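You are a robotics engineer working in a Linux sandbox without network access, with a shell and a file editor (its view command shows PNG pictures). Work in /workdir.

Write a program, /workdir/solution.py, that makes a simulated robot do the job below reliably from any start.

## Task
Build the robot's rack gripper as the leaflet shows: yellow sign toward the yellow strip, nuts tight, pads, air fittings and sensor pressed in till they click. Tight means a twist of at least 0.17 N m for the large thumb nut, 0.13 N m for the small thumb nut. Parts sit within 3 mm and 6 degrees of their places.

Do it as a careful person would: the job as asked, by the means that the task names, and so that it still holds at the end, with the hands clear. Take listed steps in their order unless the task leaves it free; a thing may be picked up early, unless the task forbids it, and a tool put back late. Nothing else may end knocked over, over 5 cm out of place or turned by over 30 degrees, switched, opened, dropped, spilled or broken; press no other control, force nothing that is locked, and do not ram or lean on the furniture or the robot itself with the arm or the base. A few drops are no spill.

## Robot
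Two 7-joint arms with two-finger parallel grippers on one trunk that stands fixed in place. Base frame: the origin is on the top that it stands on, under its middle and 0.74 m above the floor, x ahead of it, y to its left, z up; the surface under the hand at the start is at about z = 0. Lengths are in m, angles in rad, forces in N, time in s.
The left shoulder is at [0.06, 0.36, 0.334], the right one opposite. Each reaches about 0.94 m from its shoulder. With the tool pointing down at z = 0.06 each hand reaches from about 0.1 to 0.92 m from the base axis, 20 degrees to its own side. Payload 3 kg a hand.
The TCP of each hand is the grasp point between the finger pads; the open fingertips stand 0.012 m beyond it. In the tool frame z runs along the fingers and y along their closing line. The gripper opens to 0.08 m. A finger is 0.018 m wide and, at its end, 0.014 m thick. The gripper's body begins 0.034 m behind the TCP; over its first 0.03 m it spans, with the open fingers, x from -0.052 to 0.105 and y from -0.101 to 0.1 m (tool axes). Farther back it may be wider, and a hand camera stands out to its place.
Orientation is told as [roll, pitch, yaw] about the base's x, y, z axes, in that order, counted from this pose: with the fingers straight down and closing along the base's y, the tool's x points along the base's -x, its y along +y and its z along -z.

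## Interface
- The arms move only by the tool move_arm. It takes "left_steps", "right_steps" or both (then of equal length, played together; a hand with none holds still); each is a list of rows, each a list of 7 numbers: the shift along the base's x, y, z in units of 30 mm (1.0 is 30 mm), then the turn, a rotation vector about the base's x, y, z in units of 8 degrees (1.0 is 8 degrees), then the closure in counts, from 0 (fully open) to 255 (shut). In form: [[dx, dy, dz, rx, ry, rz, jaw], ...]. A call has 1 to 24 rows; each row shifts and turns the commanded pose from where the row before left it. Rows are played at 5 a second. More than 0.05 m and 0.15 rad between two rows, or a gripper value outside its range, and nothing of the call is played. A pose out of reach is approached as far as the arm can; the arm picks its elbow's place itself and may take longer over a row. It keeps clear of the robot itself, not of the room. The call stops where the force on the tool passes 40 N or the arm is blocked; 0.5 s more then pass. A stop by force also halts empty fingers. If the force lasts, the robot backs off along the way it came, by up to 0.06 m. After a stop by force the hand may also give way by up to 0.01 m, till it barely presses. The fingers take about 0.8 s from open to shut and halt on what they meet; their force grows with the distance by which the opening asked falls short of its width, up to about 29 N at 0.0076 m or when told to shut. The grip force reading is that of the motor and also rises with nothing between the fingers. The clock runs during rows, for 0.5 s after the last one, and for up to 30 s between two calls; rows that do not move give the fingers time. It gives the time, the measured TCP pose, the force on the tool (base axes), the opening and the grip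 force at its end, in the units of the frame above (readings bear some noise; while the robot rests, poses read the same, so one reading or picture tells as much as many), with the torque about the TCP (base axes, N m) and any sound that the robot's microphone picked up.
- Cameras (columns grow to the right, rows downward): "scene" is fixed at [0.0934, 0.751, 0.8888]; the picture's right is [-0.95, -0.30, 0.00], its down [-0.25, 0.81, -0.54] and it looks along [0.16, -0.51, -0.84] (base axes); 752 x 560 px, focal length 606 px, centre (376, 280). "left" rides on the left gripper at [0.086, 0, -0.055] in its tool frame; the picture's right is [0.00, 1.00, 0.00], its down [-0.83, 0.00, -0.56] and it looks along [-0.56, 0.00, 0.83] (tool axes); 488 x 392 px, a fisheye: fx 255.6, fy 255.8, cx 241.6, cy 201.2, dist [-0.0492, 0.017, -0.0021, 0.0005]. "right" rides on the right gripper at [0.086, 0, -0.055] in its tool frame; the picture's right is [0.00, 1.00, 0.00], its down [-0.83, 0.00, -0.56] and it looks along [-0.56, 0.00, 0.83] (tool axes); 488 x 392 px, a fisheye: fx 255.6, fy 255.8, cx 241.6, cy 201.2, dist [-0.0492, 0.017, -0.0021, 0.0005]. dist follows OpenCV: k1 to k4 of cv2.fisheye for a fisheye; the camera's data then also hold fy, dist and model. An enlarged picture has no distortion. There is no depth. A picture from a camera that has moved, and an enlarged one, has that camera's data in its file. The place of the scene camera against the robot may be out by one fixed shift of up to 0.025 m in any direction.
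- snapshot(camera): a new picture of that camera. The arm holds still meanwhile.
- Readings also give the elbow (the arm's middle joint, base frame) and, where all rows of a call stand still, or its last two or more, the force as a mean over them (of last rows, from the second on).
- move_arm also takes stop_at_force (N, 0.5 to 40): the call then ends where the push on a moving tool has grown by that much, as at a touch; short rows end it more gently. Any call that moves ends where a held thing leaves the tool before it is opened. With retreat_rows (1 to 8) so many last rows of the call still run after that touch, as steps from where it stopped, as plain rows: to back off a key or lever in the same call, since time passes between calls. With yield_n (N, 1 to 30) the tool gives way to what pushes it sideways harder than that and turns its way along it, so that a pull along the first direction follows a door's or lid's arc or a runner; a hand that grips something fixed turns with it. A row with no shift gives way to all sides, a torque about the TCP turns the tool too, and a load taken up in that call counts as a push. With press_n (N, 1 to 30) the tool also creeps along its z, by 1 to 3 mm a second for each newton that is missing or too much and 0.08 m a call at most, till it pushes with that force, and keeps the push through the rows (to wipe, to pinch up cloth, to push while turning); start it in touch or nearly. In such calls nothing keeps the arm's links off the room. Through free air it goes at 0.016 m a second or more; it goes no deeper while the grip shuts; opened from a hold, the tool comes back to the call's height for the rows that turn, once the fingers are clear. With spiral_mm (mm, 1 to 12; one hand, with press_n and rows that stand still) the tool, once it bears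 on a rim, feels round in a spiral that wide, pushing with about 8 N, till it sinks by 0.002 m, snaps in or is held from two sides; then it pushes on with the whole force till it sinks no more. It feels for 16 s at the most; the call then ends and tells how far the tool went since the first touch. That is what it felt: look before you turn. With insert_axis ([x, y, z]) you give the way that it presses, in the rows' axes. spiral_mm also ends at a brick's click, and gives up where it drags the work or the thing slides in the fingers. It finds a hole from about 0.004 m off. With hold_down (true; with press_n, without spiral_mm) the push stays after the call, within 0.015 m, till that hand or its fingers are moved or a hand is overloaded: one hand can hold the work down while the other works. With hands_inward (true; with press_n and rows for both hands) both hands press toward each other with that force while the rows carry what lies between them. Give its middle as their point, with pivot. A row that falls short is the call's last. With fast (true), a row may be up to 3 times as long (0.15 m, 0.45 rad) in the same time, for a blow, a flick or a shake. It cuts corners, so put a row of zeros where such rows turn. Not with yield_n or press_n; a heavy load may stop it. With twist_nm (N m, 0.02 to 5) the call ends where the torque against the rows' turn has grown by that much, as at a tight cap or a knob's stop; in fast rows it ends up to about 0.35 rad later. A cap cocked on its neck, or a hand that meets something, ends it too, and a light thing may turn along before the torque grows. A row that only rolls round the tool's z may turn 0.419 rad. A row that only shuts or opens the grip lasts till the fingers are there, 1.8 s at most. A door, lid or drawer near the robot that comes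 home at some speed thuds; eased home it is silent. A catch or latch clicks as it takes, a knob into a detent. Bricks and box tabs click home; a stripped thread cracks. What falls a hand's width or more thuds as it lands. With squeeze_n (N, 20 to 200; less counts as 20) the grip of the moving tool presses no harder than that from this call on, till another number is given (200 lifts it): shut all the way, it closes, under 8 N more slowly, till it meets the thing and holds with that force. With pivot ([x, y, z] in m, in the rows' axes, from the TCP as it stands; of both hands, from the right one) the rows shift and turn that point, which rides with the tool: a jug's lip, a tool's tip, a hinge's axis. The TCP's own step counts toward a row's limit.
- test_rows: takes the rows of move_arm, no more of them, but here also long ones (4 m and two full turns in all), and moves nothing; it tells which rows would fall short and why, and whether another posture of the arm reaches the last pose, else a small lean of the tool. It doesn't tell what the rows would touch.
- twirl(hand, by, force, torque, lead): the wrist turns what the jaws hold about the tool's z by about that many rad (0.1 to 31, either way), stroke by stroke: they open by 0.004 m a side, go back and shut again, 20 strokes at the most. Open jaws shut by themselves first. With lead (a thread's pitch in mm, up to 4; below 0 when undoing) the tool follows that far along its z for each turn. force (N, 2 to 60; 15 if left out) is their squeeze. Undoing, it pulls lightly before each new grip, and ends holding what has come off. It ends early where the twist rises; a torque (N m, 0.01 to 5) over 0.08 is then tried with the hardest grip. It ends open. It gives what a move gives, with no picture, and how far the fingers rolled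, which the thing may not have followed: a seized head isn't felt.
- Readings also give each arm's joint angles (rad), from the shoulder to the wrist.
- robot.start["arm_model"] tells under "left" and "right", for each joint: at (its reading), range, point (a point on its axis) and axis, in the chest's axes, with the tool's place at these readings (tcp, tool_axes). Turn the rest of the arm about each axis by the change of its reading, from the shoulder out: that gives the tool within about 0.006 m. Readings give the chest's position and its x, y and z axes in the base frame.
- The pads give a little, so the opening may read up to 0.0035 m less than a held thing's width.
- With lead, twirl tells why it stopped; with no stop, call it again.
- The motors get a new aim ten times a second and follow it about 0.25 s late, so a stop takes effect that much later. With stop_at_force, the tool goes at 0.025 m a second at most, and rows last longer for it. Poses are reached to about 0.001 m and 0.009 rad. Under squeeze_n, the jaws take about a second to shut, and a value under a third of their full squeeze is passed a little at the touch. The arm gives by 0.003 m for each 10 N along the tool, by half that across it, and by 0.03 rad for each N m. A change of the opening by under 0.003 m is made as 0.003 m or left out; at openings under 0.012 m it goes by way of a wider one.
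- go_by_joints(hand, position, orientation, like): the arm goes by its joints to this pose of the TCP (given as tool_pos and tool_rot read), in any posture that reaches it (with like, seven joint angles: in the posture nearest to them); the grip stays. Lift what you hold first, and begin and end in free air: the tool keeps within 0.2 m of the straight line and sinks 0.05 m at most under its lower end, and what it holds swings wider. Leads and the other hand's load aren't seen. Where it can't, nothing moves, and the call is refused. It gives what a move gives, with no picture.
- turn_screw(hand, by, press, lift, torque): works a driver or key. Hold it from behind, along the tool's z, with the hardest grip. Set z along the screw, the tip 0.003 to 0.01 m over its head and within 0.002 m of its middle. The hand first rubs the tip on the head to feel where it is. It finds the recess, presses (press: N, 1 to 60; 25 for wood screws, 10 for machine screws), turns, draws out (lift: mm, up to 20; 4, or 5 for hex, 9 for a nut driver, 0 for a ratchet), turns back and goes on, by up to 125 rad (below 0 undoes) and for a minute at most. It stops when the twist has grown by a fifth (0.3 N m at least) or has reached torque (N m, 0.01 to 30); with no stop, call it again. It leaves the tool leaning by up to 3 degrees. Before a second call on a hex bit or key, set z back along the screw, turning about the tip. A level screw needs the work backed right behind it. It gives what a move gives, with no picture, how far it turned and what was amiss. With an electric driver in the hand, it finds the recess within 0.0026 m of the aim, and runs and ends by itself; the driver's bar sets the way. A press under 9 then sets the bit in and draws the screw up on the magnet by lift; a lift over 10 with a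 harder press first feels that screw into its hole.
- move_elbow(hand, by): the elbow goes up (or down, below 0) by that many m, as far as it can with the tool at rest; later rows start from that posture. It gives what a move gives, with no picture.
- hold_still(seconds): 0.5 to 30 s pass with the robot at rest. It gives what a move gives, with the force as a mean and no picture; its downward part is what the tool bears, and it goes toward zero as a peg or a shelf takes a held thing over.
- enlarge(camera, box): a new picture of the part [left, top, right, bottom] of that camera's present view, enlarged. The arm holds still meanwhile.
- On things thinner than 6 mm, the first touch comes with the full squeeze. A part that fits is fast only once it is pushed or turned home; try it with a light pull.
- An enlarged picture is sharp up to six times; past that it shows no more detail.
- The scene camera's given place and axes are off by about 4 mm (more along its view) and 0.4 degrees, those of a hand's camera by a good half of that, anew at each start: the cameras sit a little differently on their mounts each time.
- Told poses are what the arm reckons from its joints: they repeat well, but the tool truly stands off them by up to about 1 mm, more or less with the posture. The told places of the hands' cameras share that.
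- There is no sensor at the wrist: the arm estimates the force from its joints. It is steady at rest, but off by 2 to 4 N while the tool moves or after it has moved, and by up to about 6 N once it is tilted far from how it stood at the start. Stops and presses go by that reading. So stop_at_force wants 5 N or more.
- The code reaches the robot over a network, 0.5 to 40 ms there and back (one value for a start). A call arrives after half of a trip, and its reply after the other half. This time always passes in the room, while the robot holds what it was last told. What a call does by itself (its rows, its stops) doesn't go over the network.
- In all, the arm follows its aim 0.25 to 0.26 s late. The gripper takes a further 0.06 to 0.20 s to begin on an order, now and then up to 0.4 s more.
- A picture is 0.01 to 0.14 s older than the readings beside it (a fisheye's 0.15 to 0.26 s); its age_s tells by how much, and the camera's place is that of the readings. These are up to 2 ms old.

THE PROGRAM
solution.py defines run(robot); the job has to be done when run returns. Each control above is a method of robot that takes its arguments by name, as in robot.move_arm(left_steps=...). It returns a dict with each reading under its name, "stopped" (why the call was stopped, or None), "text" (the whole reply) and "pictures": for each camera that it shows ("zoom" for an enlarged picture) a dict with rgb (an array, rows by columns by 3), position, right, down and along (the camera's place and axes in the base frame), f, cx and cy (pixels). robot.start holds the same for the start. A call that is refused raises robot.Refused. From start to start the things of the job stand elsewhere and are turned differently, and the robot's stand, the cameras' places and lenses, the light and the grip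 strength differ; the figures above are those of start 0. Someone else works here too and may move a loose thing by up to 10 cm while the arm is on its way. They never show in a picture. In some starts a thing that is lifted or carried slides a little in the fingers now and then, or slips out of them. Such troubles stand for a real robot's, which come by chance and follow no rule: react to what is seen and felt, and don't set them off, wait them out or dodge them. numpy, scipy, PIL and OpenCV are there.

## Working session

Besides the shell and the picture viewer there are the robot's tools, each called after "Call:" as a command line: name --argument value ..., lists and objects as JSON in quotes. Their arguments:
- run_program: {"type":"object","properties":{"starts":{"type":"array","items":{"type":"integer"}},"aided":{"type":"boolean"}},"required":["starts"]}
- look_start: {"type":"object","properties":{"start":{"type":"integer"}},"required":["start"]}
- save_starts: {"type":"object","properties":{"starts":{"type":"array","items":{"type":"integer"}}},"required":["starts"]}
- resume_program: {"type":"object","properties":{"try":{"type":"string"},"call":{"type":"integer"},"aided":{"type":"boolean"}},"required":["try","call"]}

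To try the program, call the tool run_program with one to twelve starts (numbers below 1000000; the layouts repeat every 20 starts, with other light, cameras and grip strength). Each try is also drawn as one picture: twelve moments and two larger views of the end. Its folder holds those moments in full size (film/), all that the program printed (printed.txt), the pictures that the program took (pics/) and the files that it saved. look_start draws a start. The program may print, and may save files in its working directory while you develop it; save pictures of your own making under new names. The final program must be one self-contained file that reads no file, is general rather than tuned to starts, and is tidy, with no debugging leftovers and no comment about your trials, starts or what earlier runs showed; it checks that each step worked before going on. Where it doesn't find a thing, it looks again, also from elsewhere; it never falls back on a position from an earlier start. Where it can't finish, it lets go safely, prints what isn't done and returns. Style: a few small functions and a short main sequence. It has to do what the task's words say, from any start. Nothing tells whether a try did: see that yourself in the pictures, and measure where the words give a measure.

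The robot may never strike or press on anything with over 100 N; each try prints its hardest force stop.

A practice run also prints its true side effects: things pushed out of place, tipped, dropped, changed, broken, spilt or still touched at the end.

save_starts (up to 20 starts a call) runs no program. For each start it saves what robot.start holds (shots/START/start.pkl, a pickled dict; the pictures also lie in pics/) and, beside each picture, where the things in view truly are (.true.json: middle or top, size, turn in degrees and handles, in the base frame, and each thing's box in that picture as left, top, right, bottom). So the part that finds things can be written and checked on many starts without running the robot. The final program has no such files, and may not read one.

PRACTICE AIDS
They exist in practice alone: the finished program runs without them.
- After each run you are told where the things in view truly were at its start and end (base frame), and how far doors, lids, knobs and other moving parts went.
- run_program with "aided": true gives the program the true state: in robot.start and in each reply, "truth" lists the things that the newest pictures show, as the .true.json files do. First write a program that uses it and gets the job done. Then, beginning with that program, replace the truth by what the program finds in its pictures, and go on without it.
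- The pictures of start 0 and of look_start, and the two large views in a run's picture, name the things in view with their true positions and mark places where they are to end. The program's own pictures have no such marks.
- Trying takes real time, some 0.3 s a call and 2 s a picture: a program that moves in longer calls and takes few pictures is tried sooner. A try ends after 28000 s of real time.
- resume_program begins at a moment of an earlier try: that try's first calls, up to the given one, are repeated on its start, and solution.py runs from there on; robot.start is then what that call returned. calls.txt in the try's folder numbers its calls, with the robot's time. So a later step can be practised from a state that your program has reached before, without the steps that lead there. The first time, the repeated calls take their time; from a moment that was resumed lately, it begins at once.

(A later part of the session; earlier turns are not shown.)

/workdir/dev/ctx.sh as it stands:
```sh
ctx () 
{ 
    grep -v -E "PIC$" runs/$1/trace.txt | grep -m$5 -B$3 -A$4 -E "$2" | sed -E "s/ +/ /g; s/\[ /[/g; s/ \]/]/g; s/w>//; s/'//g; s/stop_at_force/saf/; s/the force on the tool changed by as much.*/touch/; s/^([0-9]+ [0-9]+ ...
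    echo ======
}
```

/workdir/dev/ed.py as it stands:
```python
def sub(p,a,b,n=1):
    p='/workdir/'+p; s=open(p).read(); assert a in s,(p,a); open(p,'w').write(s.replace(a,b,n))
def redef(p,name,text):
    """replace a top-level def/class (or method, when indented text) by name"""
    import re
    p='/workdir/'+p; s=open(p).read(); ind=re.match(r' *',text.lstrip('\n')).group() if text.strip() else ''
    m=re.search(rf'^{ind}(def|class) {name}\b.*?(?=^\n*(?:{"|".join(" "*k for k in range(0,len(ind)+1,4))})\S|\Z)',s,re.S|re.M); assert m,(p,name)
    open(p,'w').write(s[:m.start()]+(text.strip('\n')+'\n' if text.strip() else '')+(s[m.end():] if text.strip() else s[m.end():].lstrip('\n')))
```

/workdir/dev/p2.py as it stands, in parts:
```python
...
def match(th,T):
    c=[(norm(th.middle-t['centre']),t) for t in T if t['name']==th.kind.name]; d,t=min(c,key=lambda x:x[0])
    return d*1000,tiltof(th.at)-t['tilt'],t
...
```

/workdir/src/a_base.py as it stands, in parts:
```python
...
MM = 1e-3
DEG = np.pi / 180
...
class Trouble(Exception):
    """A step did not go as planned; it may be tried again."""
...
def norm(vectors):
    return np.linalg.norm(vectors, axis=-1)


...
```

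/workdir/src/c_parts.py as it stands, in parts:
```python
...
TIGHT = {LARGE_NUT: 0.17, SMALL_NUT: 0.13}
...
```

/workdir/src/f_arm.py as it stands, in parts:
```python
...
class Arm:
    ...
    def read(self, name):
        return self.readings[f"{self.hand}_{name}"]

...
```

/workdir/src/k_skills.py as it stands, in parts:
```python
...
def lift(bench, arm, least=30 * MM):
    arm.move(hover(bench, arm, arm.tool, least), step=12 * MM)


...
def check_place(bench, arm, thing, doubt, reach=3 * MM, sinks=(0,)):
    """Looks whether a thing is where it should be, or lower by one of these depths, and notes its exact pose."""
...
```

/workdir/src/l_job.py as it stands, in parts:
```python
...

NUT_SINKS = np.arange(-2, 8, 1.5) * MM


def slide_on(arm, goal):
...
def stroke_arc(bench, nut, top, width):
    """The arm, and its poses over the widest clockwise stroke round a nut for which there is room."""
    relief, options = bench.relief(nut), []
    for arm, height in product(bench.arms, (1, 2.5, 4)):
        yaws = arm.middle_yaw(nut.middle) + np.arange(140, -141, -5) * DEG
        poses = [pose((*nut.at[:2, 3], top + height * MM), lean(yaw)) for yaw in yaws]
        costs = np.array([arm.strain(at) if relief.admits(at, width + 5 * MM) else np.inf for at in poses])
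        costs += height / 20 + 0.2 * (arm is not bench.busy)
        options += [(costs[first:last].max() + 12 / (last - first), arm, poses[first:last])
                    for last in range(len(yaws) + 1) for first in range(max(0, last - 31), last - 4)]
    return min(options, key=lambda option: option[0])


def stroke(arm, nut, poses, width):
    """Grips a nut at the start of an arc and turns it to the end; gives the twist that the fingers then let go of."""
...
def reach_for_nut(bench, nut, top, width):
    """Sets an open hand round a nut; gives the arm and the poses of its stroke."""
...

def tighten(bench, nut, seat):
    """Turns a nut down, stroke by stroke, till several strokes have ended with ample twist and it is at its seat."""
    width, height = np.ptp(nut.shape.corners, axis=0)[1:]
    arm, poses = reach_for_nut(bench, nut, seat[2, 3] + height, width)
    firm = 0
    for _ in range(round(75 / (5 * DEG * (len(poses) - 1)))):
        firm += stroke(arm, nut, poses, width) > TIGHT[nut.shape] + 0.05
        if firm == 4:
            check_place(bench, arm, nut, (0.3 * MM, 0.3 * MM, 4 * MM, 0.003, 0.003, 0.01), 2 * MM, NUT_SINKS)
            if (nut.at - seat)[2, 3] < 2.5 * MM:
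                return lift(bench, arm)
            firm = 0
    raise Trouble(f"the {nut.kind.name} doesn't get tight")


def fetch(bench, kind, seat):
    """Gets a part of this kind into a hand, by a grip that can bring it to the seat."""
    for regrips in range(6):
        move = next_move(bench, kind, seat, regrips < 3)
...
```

```bash
cd /workdir && cat > dev/st2.py <<'E'
import re,sys,numpy as np,cv2
def rounds_of(run):
    L=open(f'/workdir/runs/{run}/trace.txt').read().split('\n'); nuts=[]; mounted=False
    for l in L:
        if l.startswith('#### fasten'): name=l[12:17]
        if l.startswith('== stroke_arc'):
            if mounted: nuts.append([name,[]])
            mounted=False
        if 'put_on' in l: mounted=True
        m=re.match(r'\d+ \d+s \S*stroke\S* [lr] \d+ +\[(.*?)\] y(-?\d+) t\[(.*?)\] F \[(.*?)\] Tz (\S+) gap (\S+)',l)
        if m and nuts: nuts[-1][1].append([*map(float,m[1].split()),float(m[2]),*map(float,m[4].split()),float(m[5]),float(m[6])])
    return nuts
if __name__=='__main__':
  runs=sys.argv[1:]; W,H=480,260; im=np.full((H*len(runs),4*W,3),255,np.uint8)
  for i,r in enumerate(runs):
    for j,(name,A) in enumerate(rounds_of(r)[:4]):
        A=np.array(A); A=A[:len(A)//4*4].reshape(-1,4,9); y=lambda v:(i*H+H*(0.75-v)/1.15); x=lambda k:j*W+10+k*(W-20)/max(len(A),45)
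        for v in np.arange(-.3,.71,.1): cv2.line(im,(j*W+10,int(y(v))),(j*W+W-10,int(y(v))),(120,)*3 if abs(v)<.01 else (225,)*3)
        for k,c in enumerate([(255,0,0),(0,160,0),(0,0,255),(0,0,0)]): cv2.polylines(im,[np.int32(np.c_[x(np.arange(len(A))),y(A[:,k,7])])],False,c,2 if k==2 else 1,cv2.LINE_AA)
        cv2.putText(im,f'{r} {name} n={len(A)}',(j*W+10,i*H+20),0,.5,(0,0,0))
  cv2.imwrite('/tmp/st2.png',im)
E
python3 dev/st2.py 025_start1 025_start4 025_start5 025_start8 025_start12; grep -B1 -A3 twirl runs/011_start0/printed.txt | cut -c1-600 | head -40;  grep -B1 -A3 twirl runs/013_start0/printed.txt | cut -c1-600 | head -40
```

```text
yaw -0.07734374523299176
[twirl] t=258.5 left [389.7 137.5  66.5] F=[-0.9, 0.9, -1.1] T=[-0.02, -0.12, -0.03] gap=36.3 gf=0.1 stop=None ['stops so far: 1, the hardest at 40 N', 'fingers rolled: 6.283', 'strokes: 3'] {'stops so far': '1, the hardest at 40 N', 'fingers rolled': 6.283, 'strokes': 3}
[([0.389, 0.137, 0.051], 100.0)] yaw 179.5996138024652
[ 249.4 -679.7  319.3] [0.0, 0.001, -0.785] [0.0, -0.1, 0.0]
[ 249.4 -679.7  319.3] [0.0, 0.001, -0.785] [-0.1, -0.1, 0.0]
[tighten -31.7] t=491.4 left [390.1 137.4  56.5] F=[-1.0, 1.6, 4.3] T=[-0.32, -0.28, 0.01] gap=5.5 gf=28.9 stop= []
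[twirl 34.673947003281306] t=503.2 left [396.3 132.3  61.7] F=[0.3, 1.6, -2.0] T=[-0.14, 0.16, -0.2] gap=12.3 gf=0.2 stop= ['fingers rolled: 0.593', 'strokes: 1']
[] [([0.38, 0.195, 0.026], -83.0), ([0.384, 0.195, 0.028], -83.0)] [([0.383, 0.196, 0.062], -83.0)]
[open] t=504.4 left [396.2 132.3  61.7] F=[0.3, 1.6, -2.0] T=[-0.14, 0.15, -0.19] gap=32.3 gf=0.0 stop= []
  ends [ 0.27  0.11 -1.39] [-1.27 -0.42 -0.02] [0.1  0.01]
```

View /tmp/st2.png

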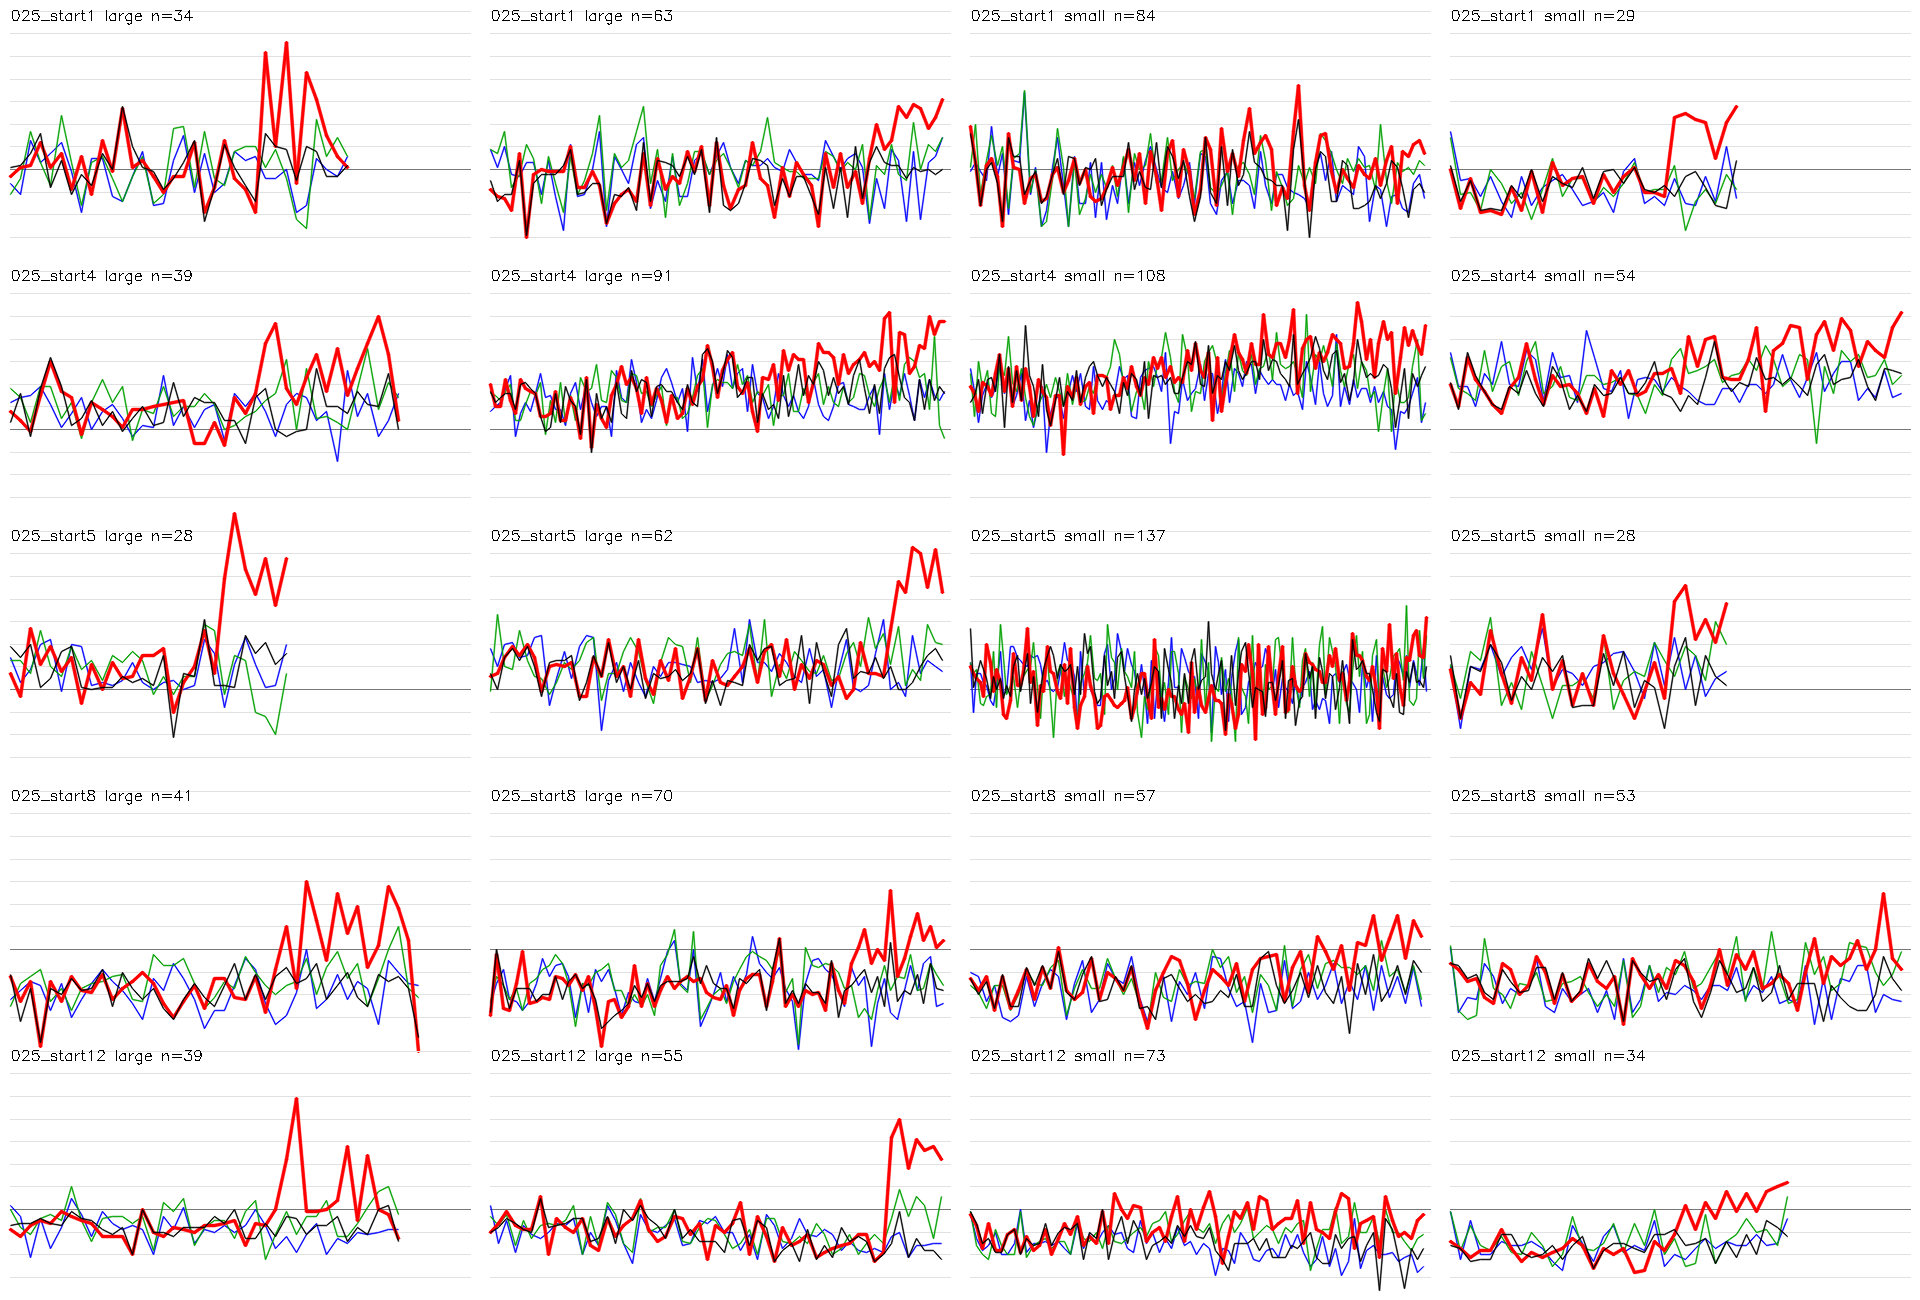

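```bash
cd /workdir && python3 - <<'E'
import sys; sys.path.insert(0,'dev')
from st2 import *
np.set_printoptions(precision=1,suppress=True,linewidth=230)
for r,j in (('025_start5',2),('025_start1',3),('025_start12',0),('025_start12',2),('025_start8',1)):
    name,A=rounds_of(r)[j]; A=np.array(A); A=A[:len(A)//4*4].reshape(-1,4,9)
    sel=slice(16,50) if len(A)!=70 else slice(40,70)
    print(r,name); f=lambda v:' '.join(f'{x:4.0f}' for x in v)
    print('shut',f(A[sel,1,8]*10)); print('roll',f(A[sel,2,8]*10)); print('twst',f((A[sel,2,7]-A[sel,3,7])*100)); print('Fz  ',f(A[sel,2,6]-A[sel,3,6])); print('Fxy ',f(np.linalg.norm(A[sel,2,4:6]-A[sel,3,4:6],axis=1)))
E
grep -m3 -A14 "EXTRA" runs/025_start12/trace.txt | cut -c1-200 | tail -15
```

```text
025_start5 small
shut  169  169  169  169  169  169  169  169  172  172  172  172  172  172  172  172  174  174  174  174  174  174  174  176  174  174  176  176  174  176  174  176  176  176
roll  169  169  169  169  169  169  169  169  169  169  169  169  169  169  169  169  169  169  169  169  169  169  169  169  169  169  169  169  169  169  169  169  169  169
twst    2   11    9    2   -6    2  -10    4  -11   -8   -6  -15    3  -15    7   -6  -27   -5  -28   -6  -17   -3  -11  -12  -18   -4  -13   -3  -22  -23  -11    3    1   -8
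Fz      0    2    1    1    2    0   -1    0    1    1    0    1    0   -1    1    1    0    0    1    1    2   -1    0   -0    2    1    1    3   -1   -3    2    0    1    1
Fxy     3    4    5    3    3    4    6    3    1    1    2    4    1    2    2    0    0    2    2    3    2    2    3    3    3    4    1    3    4    4    6    2    4    5
025_start1 small
shut  177  177  182  179  170  177  177  173  173  175  175  175  175
roll  173  177  182  179  170  170  173  173  170  170  170  170  170
twst  -10    3    0   -1    0   -5   35   28   23   29   21   38   24
Fz     -0    0    0    0    0    1    0    1    0    0    0    1   -0
Fxy     3    1    4    0    0    3    2    3    2    3    4    3    3
025_start12 large
shut  217  217  217  217  217  217  216  217  221  231  228  226  225  225  225  224  224  223  223  222  222  222  221
roll  217  217  217  217  217  217  216  216  230  225  221  221  219  219  220  219  219  217  218  217  217  217  217
twst    4   -1   -2    1   -4    0   -5   -3    7   -1   12   25   53   10    6    7    7   42    3   35    0   -4    1
Fz      1    0    0    0   -0    0   -0    2    0    0    0    1    0    0   -0    0    1    1    1   -0    0    0    0
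Fxy     2    1    0    1    2    1    1    1    0    2    2    2    1    2    1    0    2    3    1    2    2    1    2
025_start12 small
shut  178  176  177  177  176  176  177  177  175  180  180  180  180  179  179  179  179  179  179  179  179  179  179  179  178  179  178  178  178  178  178  178  177  177
roll  171  171  171  169  169  170  170  170  181  181  181  181  181  181  181  181  181  181  181  181  181  181  181  181  181  181  181  181  181  181  181  181  181  181
twst   -2    3    6   -2   -2   -1    7   18    3   11    7   12    8    6    6   -2   12   13   -2    7    3   14   16   15   -2   15   14   11   18    4   24   17   12   15
Fz     -0   -3    1    0   -0    2    1    0    1    0    0    0    0    0    0    0    0    0    0   -0    0    0    0    0    0    0    0    0   -0    0    0    0    0    0
Fxy     2    2    2    1    0    3    3    0    1    1    0    1    0    1    1    1    1    1    0    1    0    1    1    1    1    1    2    2    3    4    2    5    3    3
025_start8 large
shut  218  221  226  229  230  230  230  222  216  216  218  221  221  219  224  222  230  230  230  230  230  230  230  230  230  230  230  230  230  230
roll  218  221  226  229  230  230  230  222  216  216  218  218  218  218  227  232  232  232  232  232  232  234  232  232  232  230  232  232  232  232
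twst    1   -2    2   -5    0   -1   -2   -1   -3   -1    0   -3   -1   12   -6   10   13   18   13   12   20   23   11   14   26   27   28   16   18   22
Fz      2   -0    0   -0    0    2    0    0    0    2    0    1   -0    1    0    0   -0    0    0   -0    1   -0    0    1    2    0    0   -0   -0   -0
Fxy     5    4    5    4    5    9    7    7    8    9    5    7    5    6    4    5    6    6    7    7    9    9    9   10    9    9    9   10   10    9
EXTRA strokes
1214 1880s tighten>_lift>w>stroke r 5  [367.5 183.4  97.2] y136 t[0 0] F [ 2.4  2.1 -0.6] Tz -0.2 gap 24.0   
1215 1881s stroke>shut_on>grip>stay r 1  [367.8 183.5  97.4] y136 t[0 0] F [ 3.   2.7 -0.4] Tz -0.18 gap 17.3   
1216 1883s tighten>_lift>w>stroke r 5  [367.3 183.9  96.9] y36 t[0 0] F [0.  0.8 0.5] Tz -0.13 gap 18.0   
1217 1884s w>stroke>grip>stay r 1  [367.9 183.8  97. ] y36 t[0 0] F [ 3.   0.7 -0.7] Tz -0.17 gap 24.0   
== stroke cpu 0.0 twist 0.04
1218 1885s tighten>_lift>w>stroke r 5  [367.5 184.3  97.5] y136 t[0 0] F [ 2.6  1.1 -0.7] Tz -0.28 gap 24.0   
1219 1886s stroke>shut_on>grip>stay r 1  [367.6 183.9  97.3] y136 t[0 0] F [ 1.5 -0.8  0.7] Tz -0.13 gap 17.3   
1220 1888s tighten>_lift>w>stroke r 5  [367.5 184.1  97. ] y35 t[0 0] F [ 2.9  0.7 -0.4] Tz -0.05 gap 18.0   
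1221 1889s w>stroke>grip>stay r 1  [367.6 183.   96.8] y35 t[0 0] F [ 2.7  1.1 -0.3] Tz -0.22 gap 24.0   
== stroke cpu 0.0 twist 0.17
1222 1890s tighten>_lift>w>stroke r 5  [368.1 183.8  97.2] y136 t[0 0] F [2.9 1.4 0.3] Tz -0.25 gap 24.0   
1223 1891s stroke>shut_on>grip>stay r 1  [368.  183.9  97.3] y136 t[0 0] F [2.8 2.3 1.1] Tz -0.11 gap 17.3   
1224 1893s tighten>_lift>w>stroke r 5  [367.8 184.3  97. ] y36 t[0 0] F [ 2.8  4.7 -0.5] Tz -0.02 gap 18.0   
1225 1894s w>stroke>grip>stay r 1  [367.6 183.2  96.7] y36 t[0 0] F [ 3.3  1.8 -0.6] Tz -0.17 gap 24.0   
```

```bash
cd /workdir && python3 - <<'E'
import sys; sys.path.insert(0,'dev')
from ed import *
redef('src/k_skills.py' if 0 else 'src/l_job.py','tighten','''
def tighten(bench, nut, seat):
    """Turns a nut down till several strokes have ended with ample twist and it is at its seat. The fingers slip round
    a tight nut, with a twist that depends on where they stop among its corners: so the last strokes differ in length."""
    width, height = np.ptp(nut.shape.corners, axis=0)[1:]
    arm, poses = reach_for_nut(bench, nut, seat[2, 3] + height, width)
    strokes, firm = round(THREAD / (STROKE_STEP * (len(poses) - 1))), 0
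    for _ in range(strokes):
        stroke(arm, nut, poses, width)
    for cut in np.resize(np.arange(min(9, len(poses) - 2)), 2 * strokes):
        firm += stroke(arm, nut, poses[:len(poses) - cut], width) > TIGHT[nut.shape] + 0.05
        if firm == 4:
            check_place(bench, arm, nut, (0.3 * MM, 0.3 * MM, 4 * MM, 0.003, 0.003, 0.01), 2 * MM, NUT_SINKS)
            if (nut.at - seat)[2, 3] < 2.5 * MM:
                return lift(bench, arm)
            firm = 0
    raise Trouble(f"the {nut.kind.name} doesn't get tight")
''')
sub('src/l_job.py','NUT_SINKS = np.arange(-2, 8, 1.5) * MM\n','NUT_SINKS = np.arange(-2, 8, 1.5) * MM\nTHREAD, STROKE_STEP = 6 * 2 * np.pi, 5 * DEG\n')
sub('src/l_job.py','np.arange(140, -141, -5) * DEG','np.arange(28, -29, -1) * STROKE_STEP')
E
. dev/ctx.sh; ctx 025_start12 "recover.*slipped" 14 12 3 190
```

```text
214 523s grip>stay r 1 [421.3 240. 51.7] y117 t[1 -46] F [-0.2 1.6 0.2] Tz 0.09 gap 28.8 
215 525s lift>move r 6 [421.4 239.6 82.5] y117 t[1 -46] F [-0.6 1.2 -0.5] Tz -0.19 gap 28.8 
#### fasten green air fitting rss 569 wall 660
216 532s unwind>move r 10 [421.2 239.9 359.9] y117 t[1 -46] F [0. 1.1 0.1] Tz 0.0 gap 28.8 
217 536s use>unwind r go_by_joints {position: [0.4518554976594285, -0.13847816265414675, 0.4139], orientation: [0, 0, 0.5144412859736204], like: [0.5144412859736204, 0.01204, 0.08308, 2.0467
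== next_move cpu 3.9 green air fitting right cost 3.69 w13/23 pick [345.4 -23. 26.1] y-70 t[3 0] place [425.5 -300. 15.4] y-0 t[0 0]
220 537s grip>stay r 1 [451.8 -138.2 414.1] y30 t[0 0] F [0.2 1.9 1.4] Tz 0.0 gap 22.8 
222 542s travel>follomove r 21 [345.3 -23.9 56.1] y-70 t[3 0] F [0.7 0.8 0.8] Tz -0.07 gap 22.8 q[1.3 0.3 -0.3 2.6 0.3 0.2 1.9] 
 check_place v57 green air fitting d [-1.3 -0.2 0.] [-0.6 -0.2 -6.1] z 17.4 0.49 true[-1.6 0. 0.4] tilt92
224 545s come_down>move r 11 {saf: 12} [344. -22.9 26.1] y-75 t[3 -1] F [1.2 0.5 -0.4] Tz -0.01 gap 22.8 
225 546s grip>stay r 1 [343.9 -22.9 26.1] y-75 t[3 -1] F [1.1 0.6 -0.2] Tz 0.0 gap 12.7 
226 547s lift>move r 6 [343.8 -22.9 56.3] y-75 t[3 -1] F [-0.6 1.1 -1.9] Tz -0.15 gap 12.7 
 check_hold v58 green air fitting d [-0.1 -0.9 0.3] [1.4 0.3 0.7] z 48.3 0.87 0.87 0.73 0.51 0.45 0.44 0.59 true[0.1 -0.2 -0.1] tilt91
229 set_down>travel>follomove move_arm REFUSED the green air fitting slipped out of the hand {right_steps: [[1.8503717077085944e-15, 8.0953762212251e-16, 0.79, -4.367146242798741e-16, -1.591
#### recover Missing(the green air fitting slipped out of the hand) rss 569 wall 683
230 551s lift>move l 4 [249.3 679.9 420.4] y45 t[0 0] F [-0.2 0.4 0.6] Tz 0.0 gap 80.0 
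231 552s grip>stay l 1 [249.2 679.9 420.4] y45 t[0 0] F [-0.2 0.4 0.6] Tz 0.02 gap 40.0 
232 554s lift>move r 5 [401.6 -133.5 102.2] y-45 t[2 -1] F [0.8 1.4 -0.8] Tz -0.18 gap 0.0 
233 555s grip>stay r 1 [401.5 -133.6 102.2] y-45 t[2 -1] F [0.8 1.4 -1.] Tz -0.18 gap 40.0 
235 559s look_round>follomove r 16 [429.6 -105.7 159.4] y39 t[0 34] F [-0.5 2.6 1.1] Tz -0.04 gap 40.0 
238 563s look_round>follomove r 19 [376.7 -92.8 157.7] y-61 t[0 -1] F [0.9 1.5 0.1] Tz -0.06 gap 40.0 
241 568s look_round>follomove r 23 [390.6 -173.9 157.4] y79 t[0 0] F [1.3 2.8 -0.4] Tz -0.14 gap 40.0 
244 574s look_round>follomove r 23 [433. -104.2 159.] y-141 t[0 0] F [0. 0. -0.7] Tz -0.06 gap 40.0 
== recognise cpu 12.7 finger pad [354. -143.2 17.] tilt90 true[-0. 0.2 1.] tilt90 | green air fitting [394.2 -81.6 17.3] tilt92 true[-0.2 -0.4 0.7] tilt92
#### fasten green air fitting rss 573 wall 715
246 590s unwind>move r 8 [432.4 -104.5 360.5] y-141 t[0 0] F [0.8 0.9 0.4] Tz -0.07 gap 40.0 
247 594s use>unwind r go_by_joints {position: [0.48991674973127847, -0.22664249870855482, 0.41389999999999993], orientation: [0, 0, 0.300636041656946], like: [0.300636041656946, 0.01204, 0.0
--
1225 1894s grip>stay r 1 [367.6 183.2 96.7] y36 t[0 0] F [3.3 1.8 -0.6] Tz -0.17 gap 24.0 
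== stroke cpu 0.0 twist 0.15
1226 1896s lift>move r 7 [367.5 183.5 141.1] y36 t[0 0] F [3. 0.8 -1.2] Tz -0.25 gap 24.0 
#### fasten small thumb nut rss 696 wall 2250
1228 1903s travel>follomove r 24 [467. -538.1 383.4] y-21 t[0 0] F [3.5 2. 0.4] Tz -0.23 gap 24.0 q[0.4 -0.5 -0.7 2.3 -0.3 1.2 0.2] 
1229 1906s travel>follomove r 11 [250.1 -679.7 419.1] y-45 t[0 0] F [3. 1.4 0.4] Tz -0.25 gap 24.0 q[-0. -0.9 -0.7 2.4 -0.5 1.5 0.3] 
== next_move cpu 1.6 small thumb nut left cost 0.51 w19/35 pick [224.4 -141.4 15.5] y8 t[-1 15] place [370.5 223. 96.4] y-48 t[0 15]
1232 1907s grip>stay l 1 [250.1 679.7 420.3] y45 t[0 0] F [-1.1 2.3 0.8] Tz -0.09 gap 34.9 
1234 1912s travel>follomove l 24 [407. 4.2 173.] y16 t[0 12] F [-0.1 0.3 -0.6] Tz 0.06 gap 34.9 q[0.5 0.1 0.2 2.3 0.2 0.8 0.9] 
1235 1915s travel>follomove l 11 [224.5 -141. 46.2] y8 t[-1 15] F [-0.7 0.3 0.5] Tz -0.01 gap 34.9 q[0.9 0.5 0.3 2.2 0.2 0.5 1.1] 
 check_place v125 small thumb nut d [0.7 0.3 0.1] [0.4 -0.7 0.1] z -0.8 0.83 true[-0.7 0.3 0.8] tilt0
1237 1918s come_down>move l 11 {saf: 12} [225.1 -140.8 16.] y9 t[-1 14] F [-0.9 1.4 1.] Tz -0.02 gap 34.9 
1238 1919s grip>stay l 1 [225.1 -140.8 15.9] y9 t[-1 14] F [-0.9 1.3 1.] Tz -0.03 gap 17.6 
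1239 take>_lift>lift>move move_arm REFUSED the small thumb nut slipped out of the hand {left_steps: [[0.0, 0.0, 0.3333333333333333, 0.0, 0.0, 0.0, 255], [0.0, 0.0, 0.3333333333333334, 0.0, 0
#### recover Missing(the small thumb nut slipped out of the hand) rss 696 wall 2269
1240 1921s lift>move l 5 [225.5 -141.5 70.] y9 t[-1 14] F [-0.5 2.2 1.8] Tz 0.0 gap 0.0 
1241 1923s grip>stay l 1 [225.5 -141.5 69.9] y9 t[-1 14] F [-0.6 2.2 1.8] Tz -0.03 gap 40.0 
1242 1924s lift>move r 4 [250.1 -679.6 419.] y-45 t[0 0] F [2.9 1.1 0.5] Tz -0.26 gap 24.0 
1243 1925s grip>stay r 1 [250.1 -679.6 419.] y-45 t[0 0] F [2.8 1.2 0.4] Tz -0.26 gap 40.0 
1245 1928s look_round>follomove l 13 [246.7 -174.1 152.2] y-57 t[0 34] F [-0.1 1.5 0.] Tz -0.09 gap 40.0 
1248 1934s look_round>follomove l 24 [235.9 -183.3 150.2] y132 t[0 5] F [-0.2 0.7 -0.6] Tz -0.09 gap 40.0 
1249 1936s look_round>follomove l 7 [233.5 -184.5 149.2] y103 t[0 0] F [-2. 0.7 -0.1] Tz 0.21 gap 40.0 
1252 1941s look_round>follomove l 23 [244.1 -102.2 151.4] y-117 t[0 0] F [-0.9 1.5 0.3] Tz -0.13 gap 40.0 
1255 1946s look_round>follomove l 23 [183.5 -158.8 151.6] y23 t[0 0] F [-0.9 -0.2 0.6] Tz 0.01 gap 40.0 
== recognise cpu 2.8 small thumb nut [227.1 -136.8 10.] tilt38 true[-0.1 0.8 -0.] tilt38
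#### fasten small thumb nut rss 696 wall 2296
== next_move cpu 1.8 small thumb nut left cost 1.72 w19/35 pick [226.4 -133.3 22.8] y33 t[-15 20] place [373.9 219.3 99.7] y132 t[0 -15]
1259 1951s grip>stay l 1 [183.5 -158.8 151.6] y23 t[0 0] F [-0.9 -0.2 0.5] Tz 0.02 gap 35.0 
1261 1954s travel>follomove l 9 [226.3 -133.3 53.1] y33 t[-15 20] F [0.1 0.6 0.5] Tz -0.01 gap 35.0 q[0.5 0.6 0.7 2.5 0.3 -0.1 1.3] 
 check_place v130 small thumb nut d [-0.3 0.5 0.1] [0.1 -0.2 0.5] z 3.7 0.85 true[0.1 0.4 -0.1] tilt38
1263 1956s come_down>move l 11 {saf: 12} [226.6 -132.4 22.1] y33 t[-15 20] F [0. 1.4 1.7] Tz 0.04 gap 34.9 
1264 1958s settle>move l 4 [225.6 -133.5 23.5] y33 t[-14 19] F [-0.2 0.8 0.7] Tz -0.02 gap 35.0 
1265 1959s settle>move l 4 [226.3 -132.5 22.6] y33 t[-15 20] F [-1.2 -0.4 -0.2] Tz -0.03 gap 35.0 
1266 1960s grip>stay l 1 [226.3 -132.6 22.8] y33 t[-15 20] F [-0.6 0.3 0.4] Tz 0.01 gap 18.0 
1267 1962s lift>move l 6 [226.3 -132.4 52.2] y33 t[-15 20] F [-0.3 0.8 -1.3] Tz -0.11 gap 18.0 
 check_hold v131 small thumb nut d [-0.7 -0.2 0.6] [-0.1 0.2 -0.1] z 33.7 0.84 0.53 0.36 0.44 0.45 0.42 0.58 true[-0.1 0.3 -1.] tilt38
1270 line_up>travel>follomove move_arm REFUSED the small thumb nut slipped out of the hand {left_steps: [[9.251858538542972e-16, 9.251858538542972e-16, 1.197777777777778, -2.052856329101718e
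#### recover Missing(the small thumb nut slipped out of the hand) rss 696 wall 2314
1271 1966s lift>move l 5 [247.7 -111.6 184.1] y16 t[-14 18] F [-0.3 0. 0.] Tz -0.1 gap 0.0 
1272 1967s grip>stay l 1 [248. -111.6 184.5] y16 t[-14 18] F [-0.8 0.7 -0.2] Tz -0.11 gap 40.0 
1273 1968s lift>move r 4 [250.1 -679.6 419.] y-45 t[0 0] F [3.2 1.3 0.5] Tz -0.28 gap 40.0 
1274 1969s grip>stay r 1 [250.1 -679.6 419.] y-45 t[0 0] F [3.2 1.2 0.5] Tz -0.27 gap 40.0 
1275 1971s unwind>move l 7 [247.7 -112.4 359.8] y16 t[-14 18] F [-0.9 0.5 0.] Tz -0.13 gap 40.0 
1276 1973s use>unwind l go_by_joints {position: [0.43240741998791443, 0.10734085571053481, 0.4139], orientation: [0, 0, -0.5964234174656309], like: [0.5964234174656309, 0.16022, 0.02601, 2.0
1278 1976s look_round>follomove l 13 [271.9 -147.3 158.7] y-53 t[0 34] F [-0.2 0.1 0.6] Tz -0.11 gap 40.0 
1281 1982s look_round>follomove l 24 [262.8 -154.5 159.1] y135 t[0 5] F [-0.1 1.1 -0.1] Tz -0.05 gap 40.0 
1282 1984s look_round>follomove l 7 [261.1 -155.8 158.9] y107 t[0 0] F [-0.3 1.1 1.1] Tz -0.22 gap 40.0 
1285 1989s look_round>follomove l 23 [264.5 -75. 159.4] y-114 t[0 0] F [-1.1 0.3 0.1] Tz -0.13 gap 40.0 
1288 1994s look_round>follomove l 23 [208.8 -134.6 159.1] y26 t[0 0] F [-0.5 0.3 0.3] Tz -0.16 gap 40.0 
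== recognise cpu 2.6 
======
```

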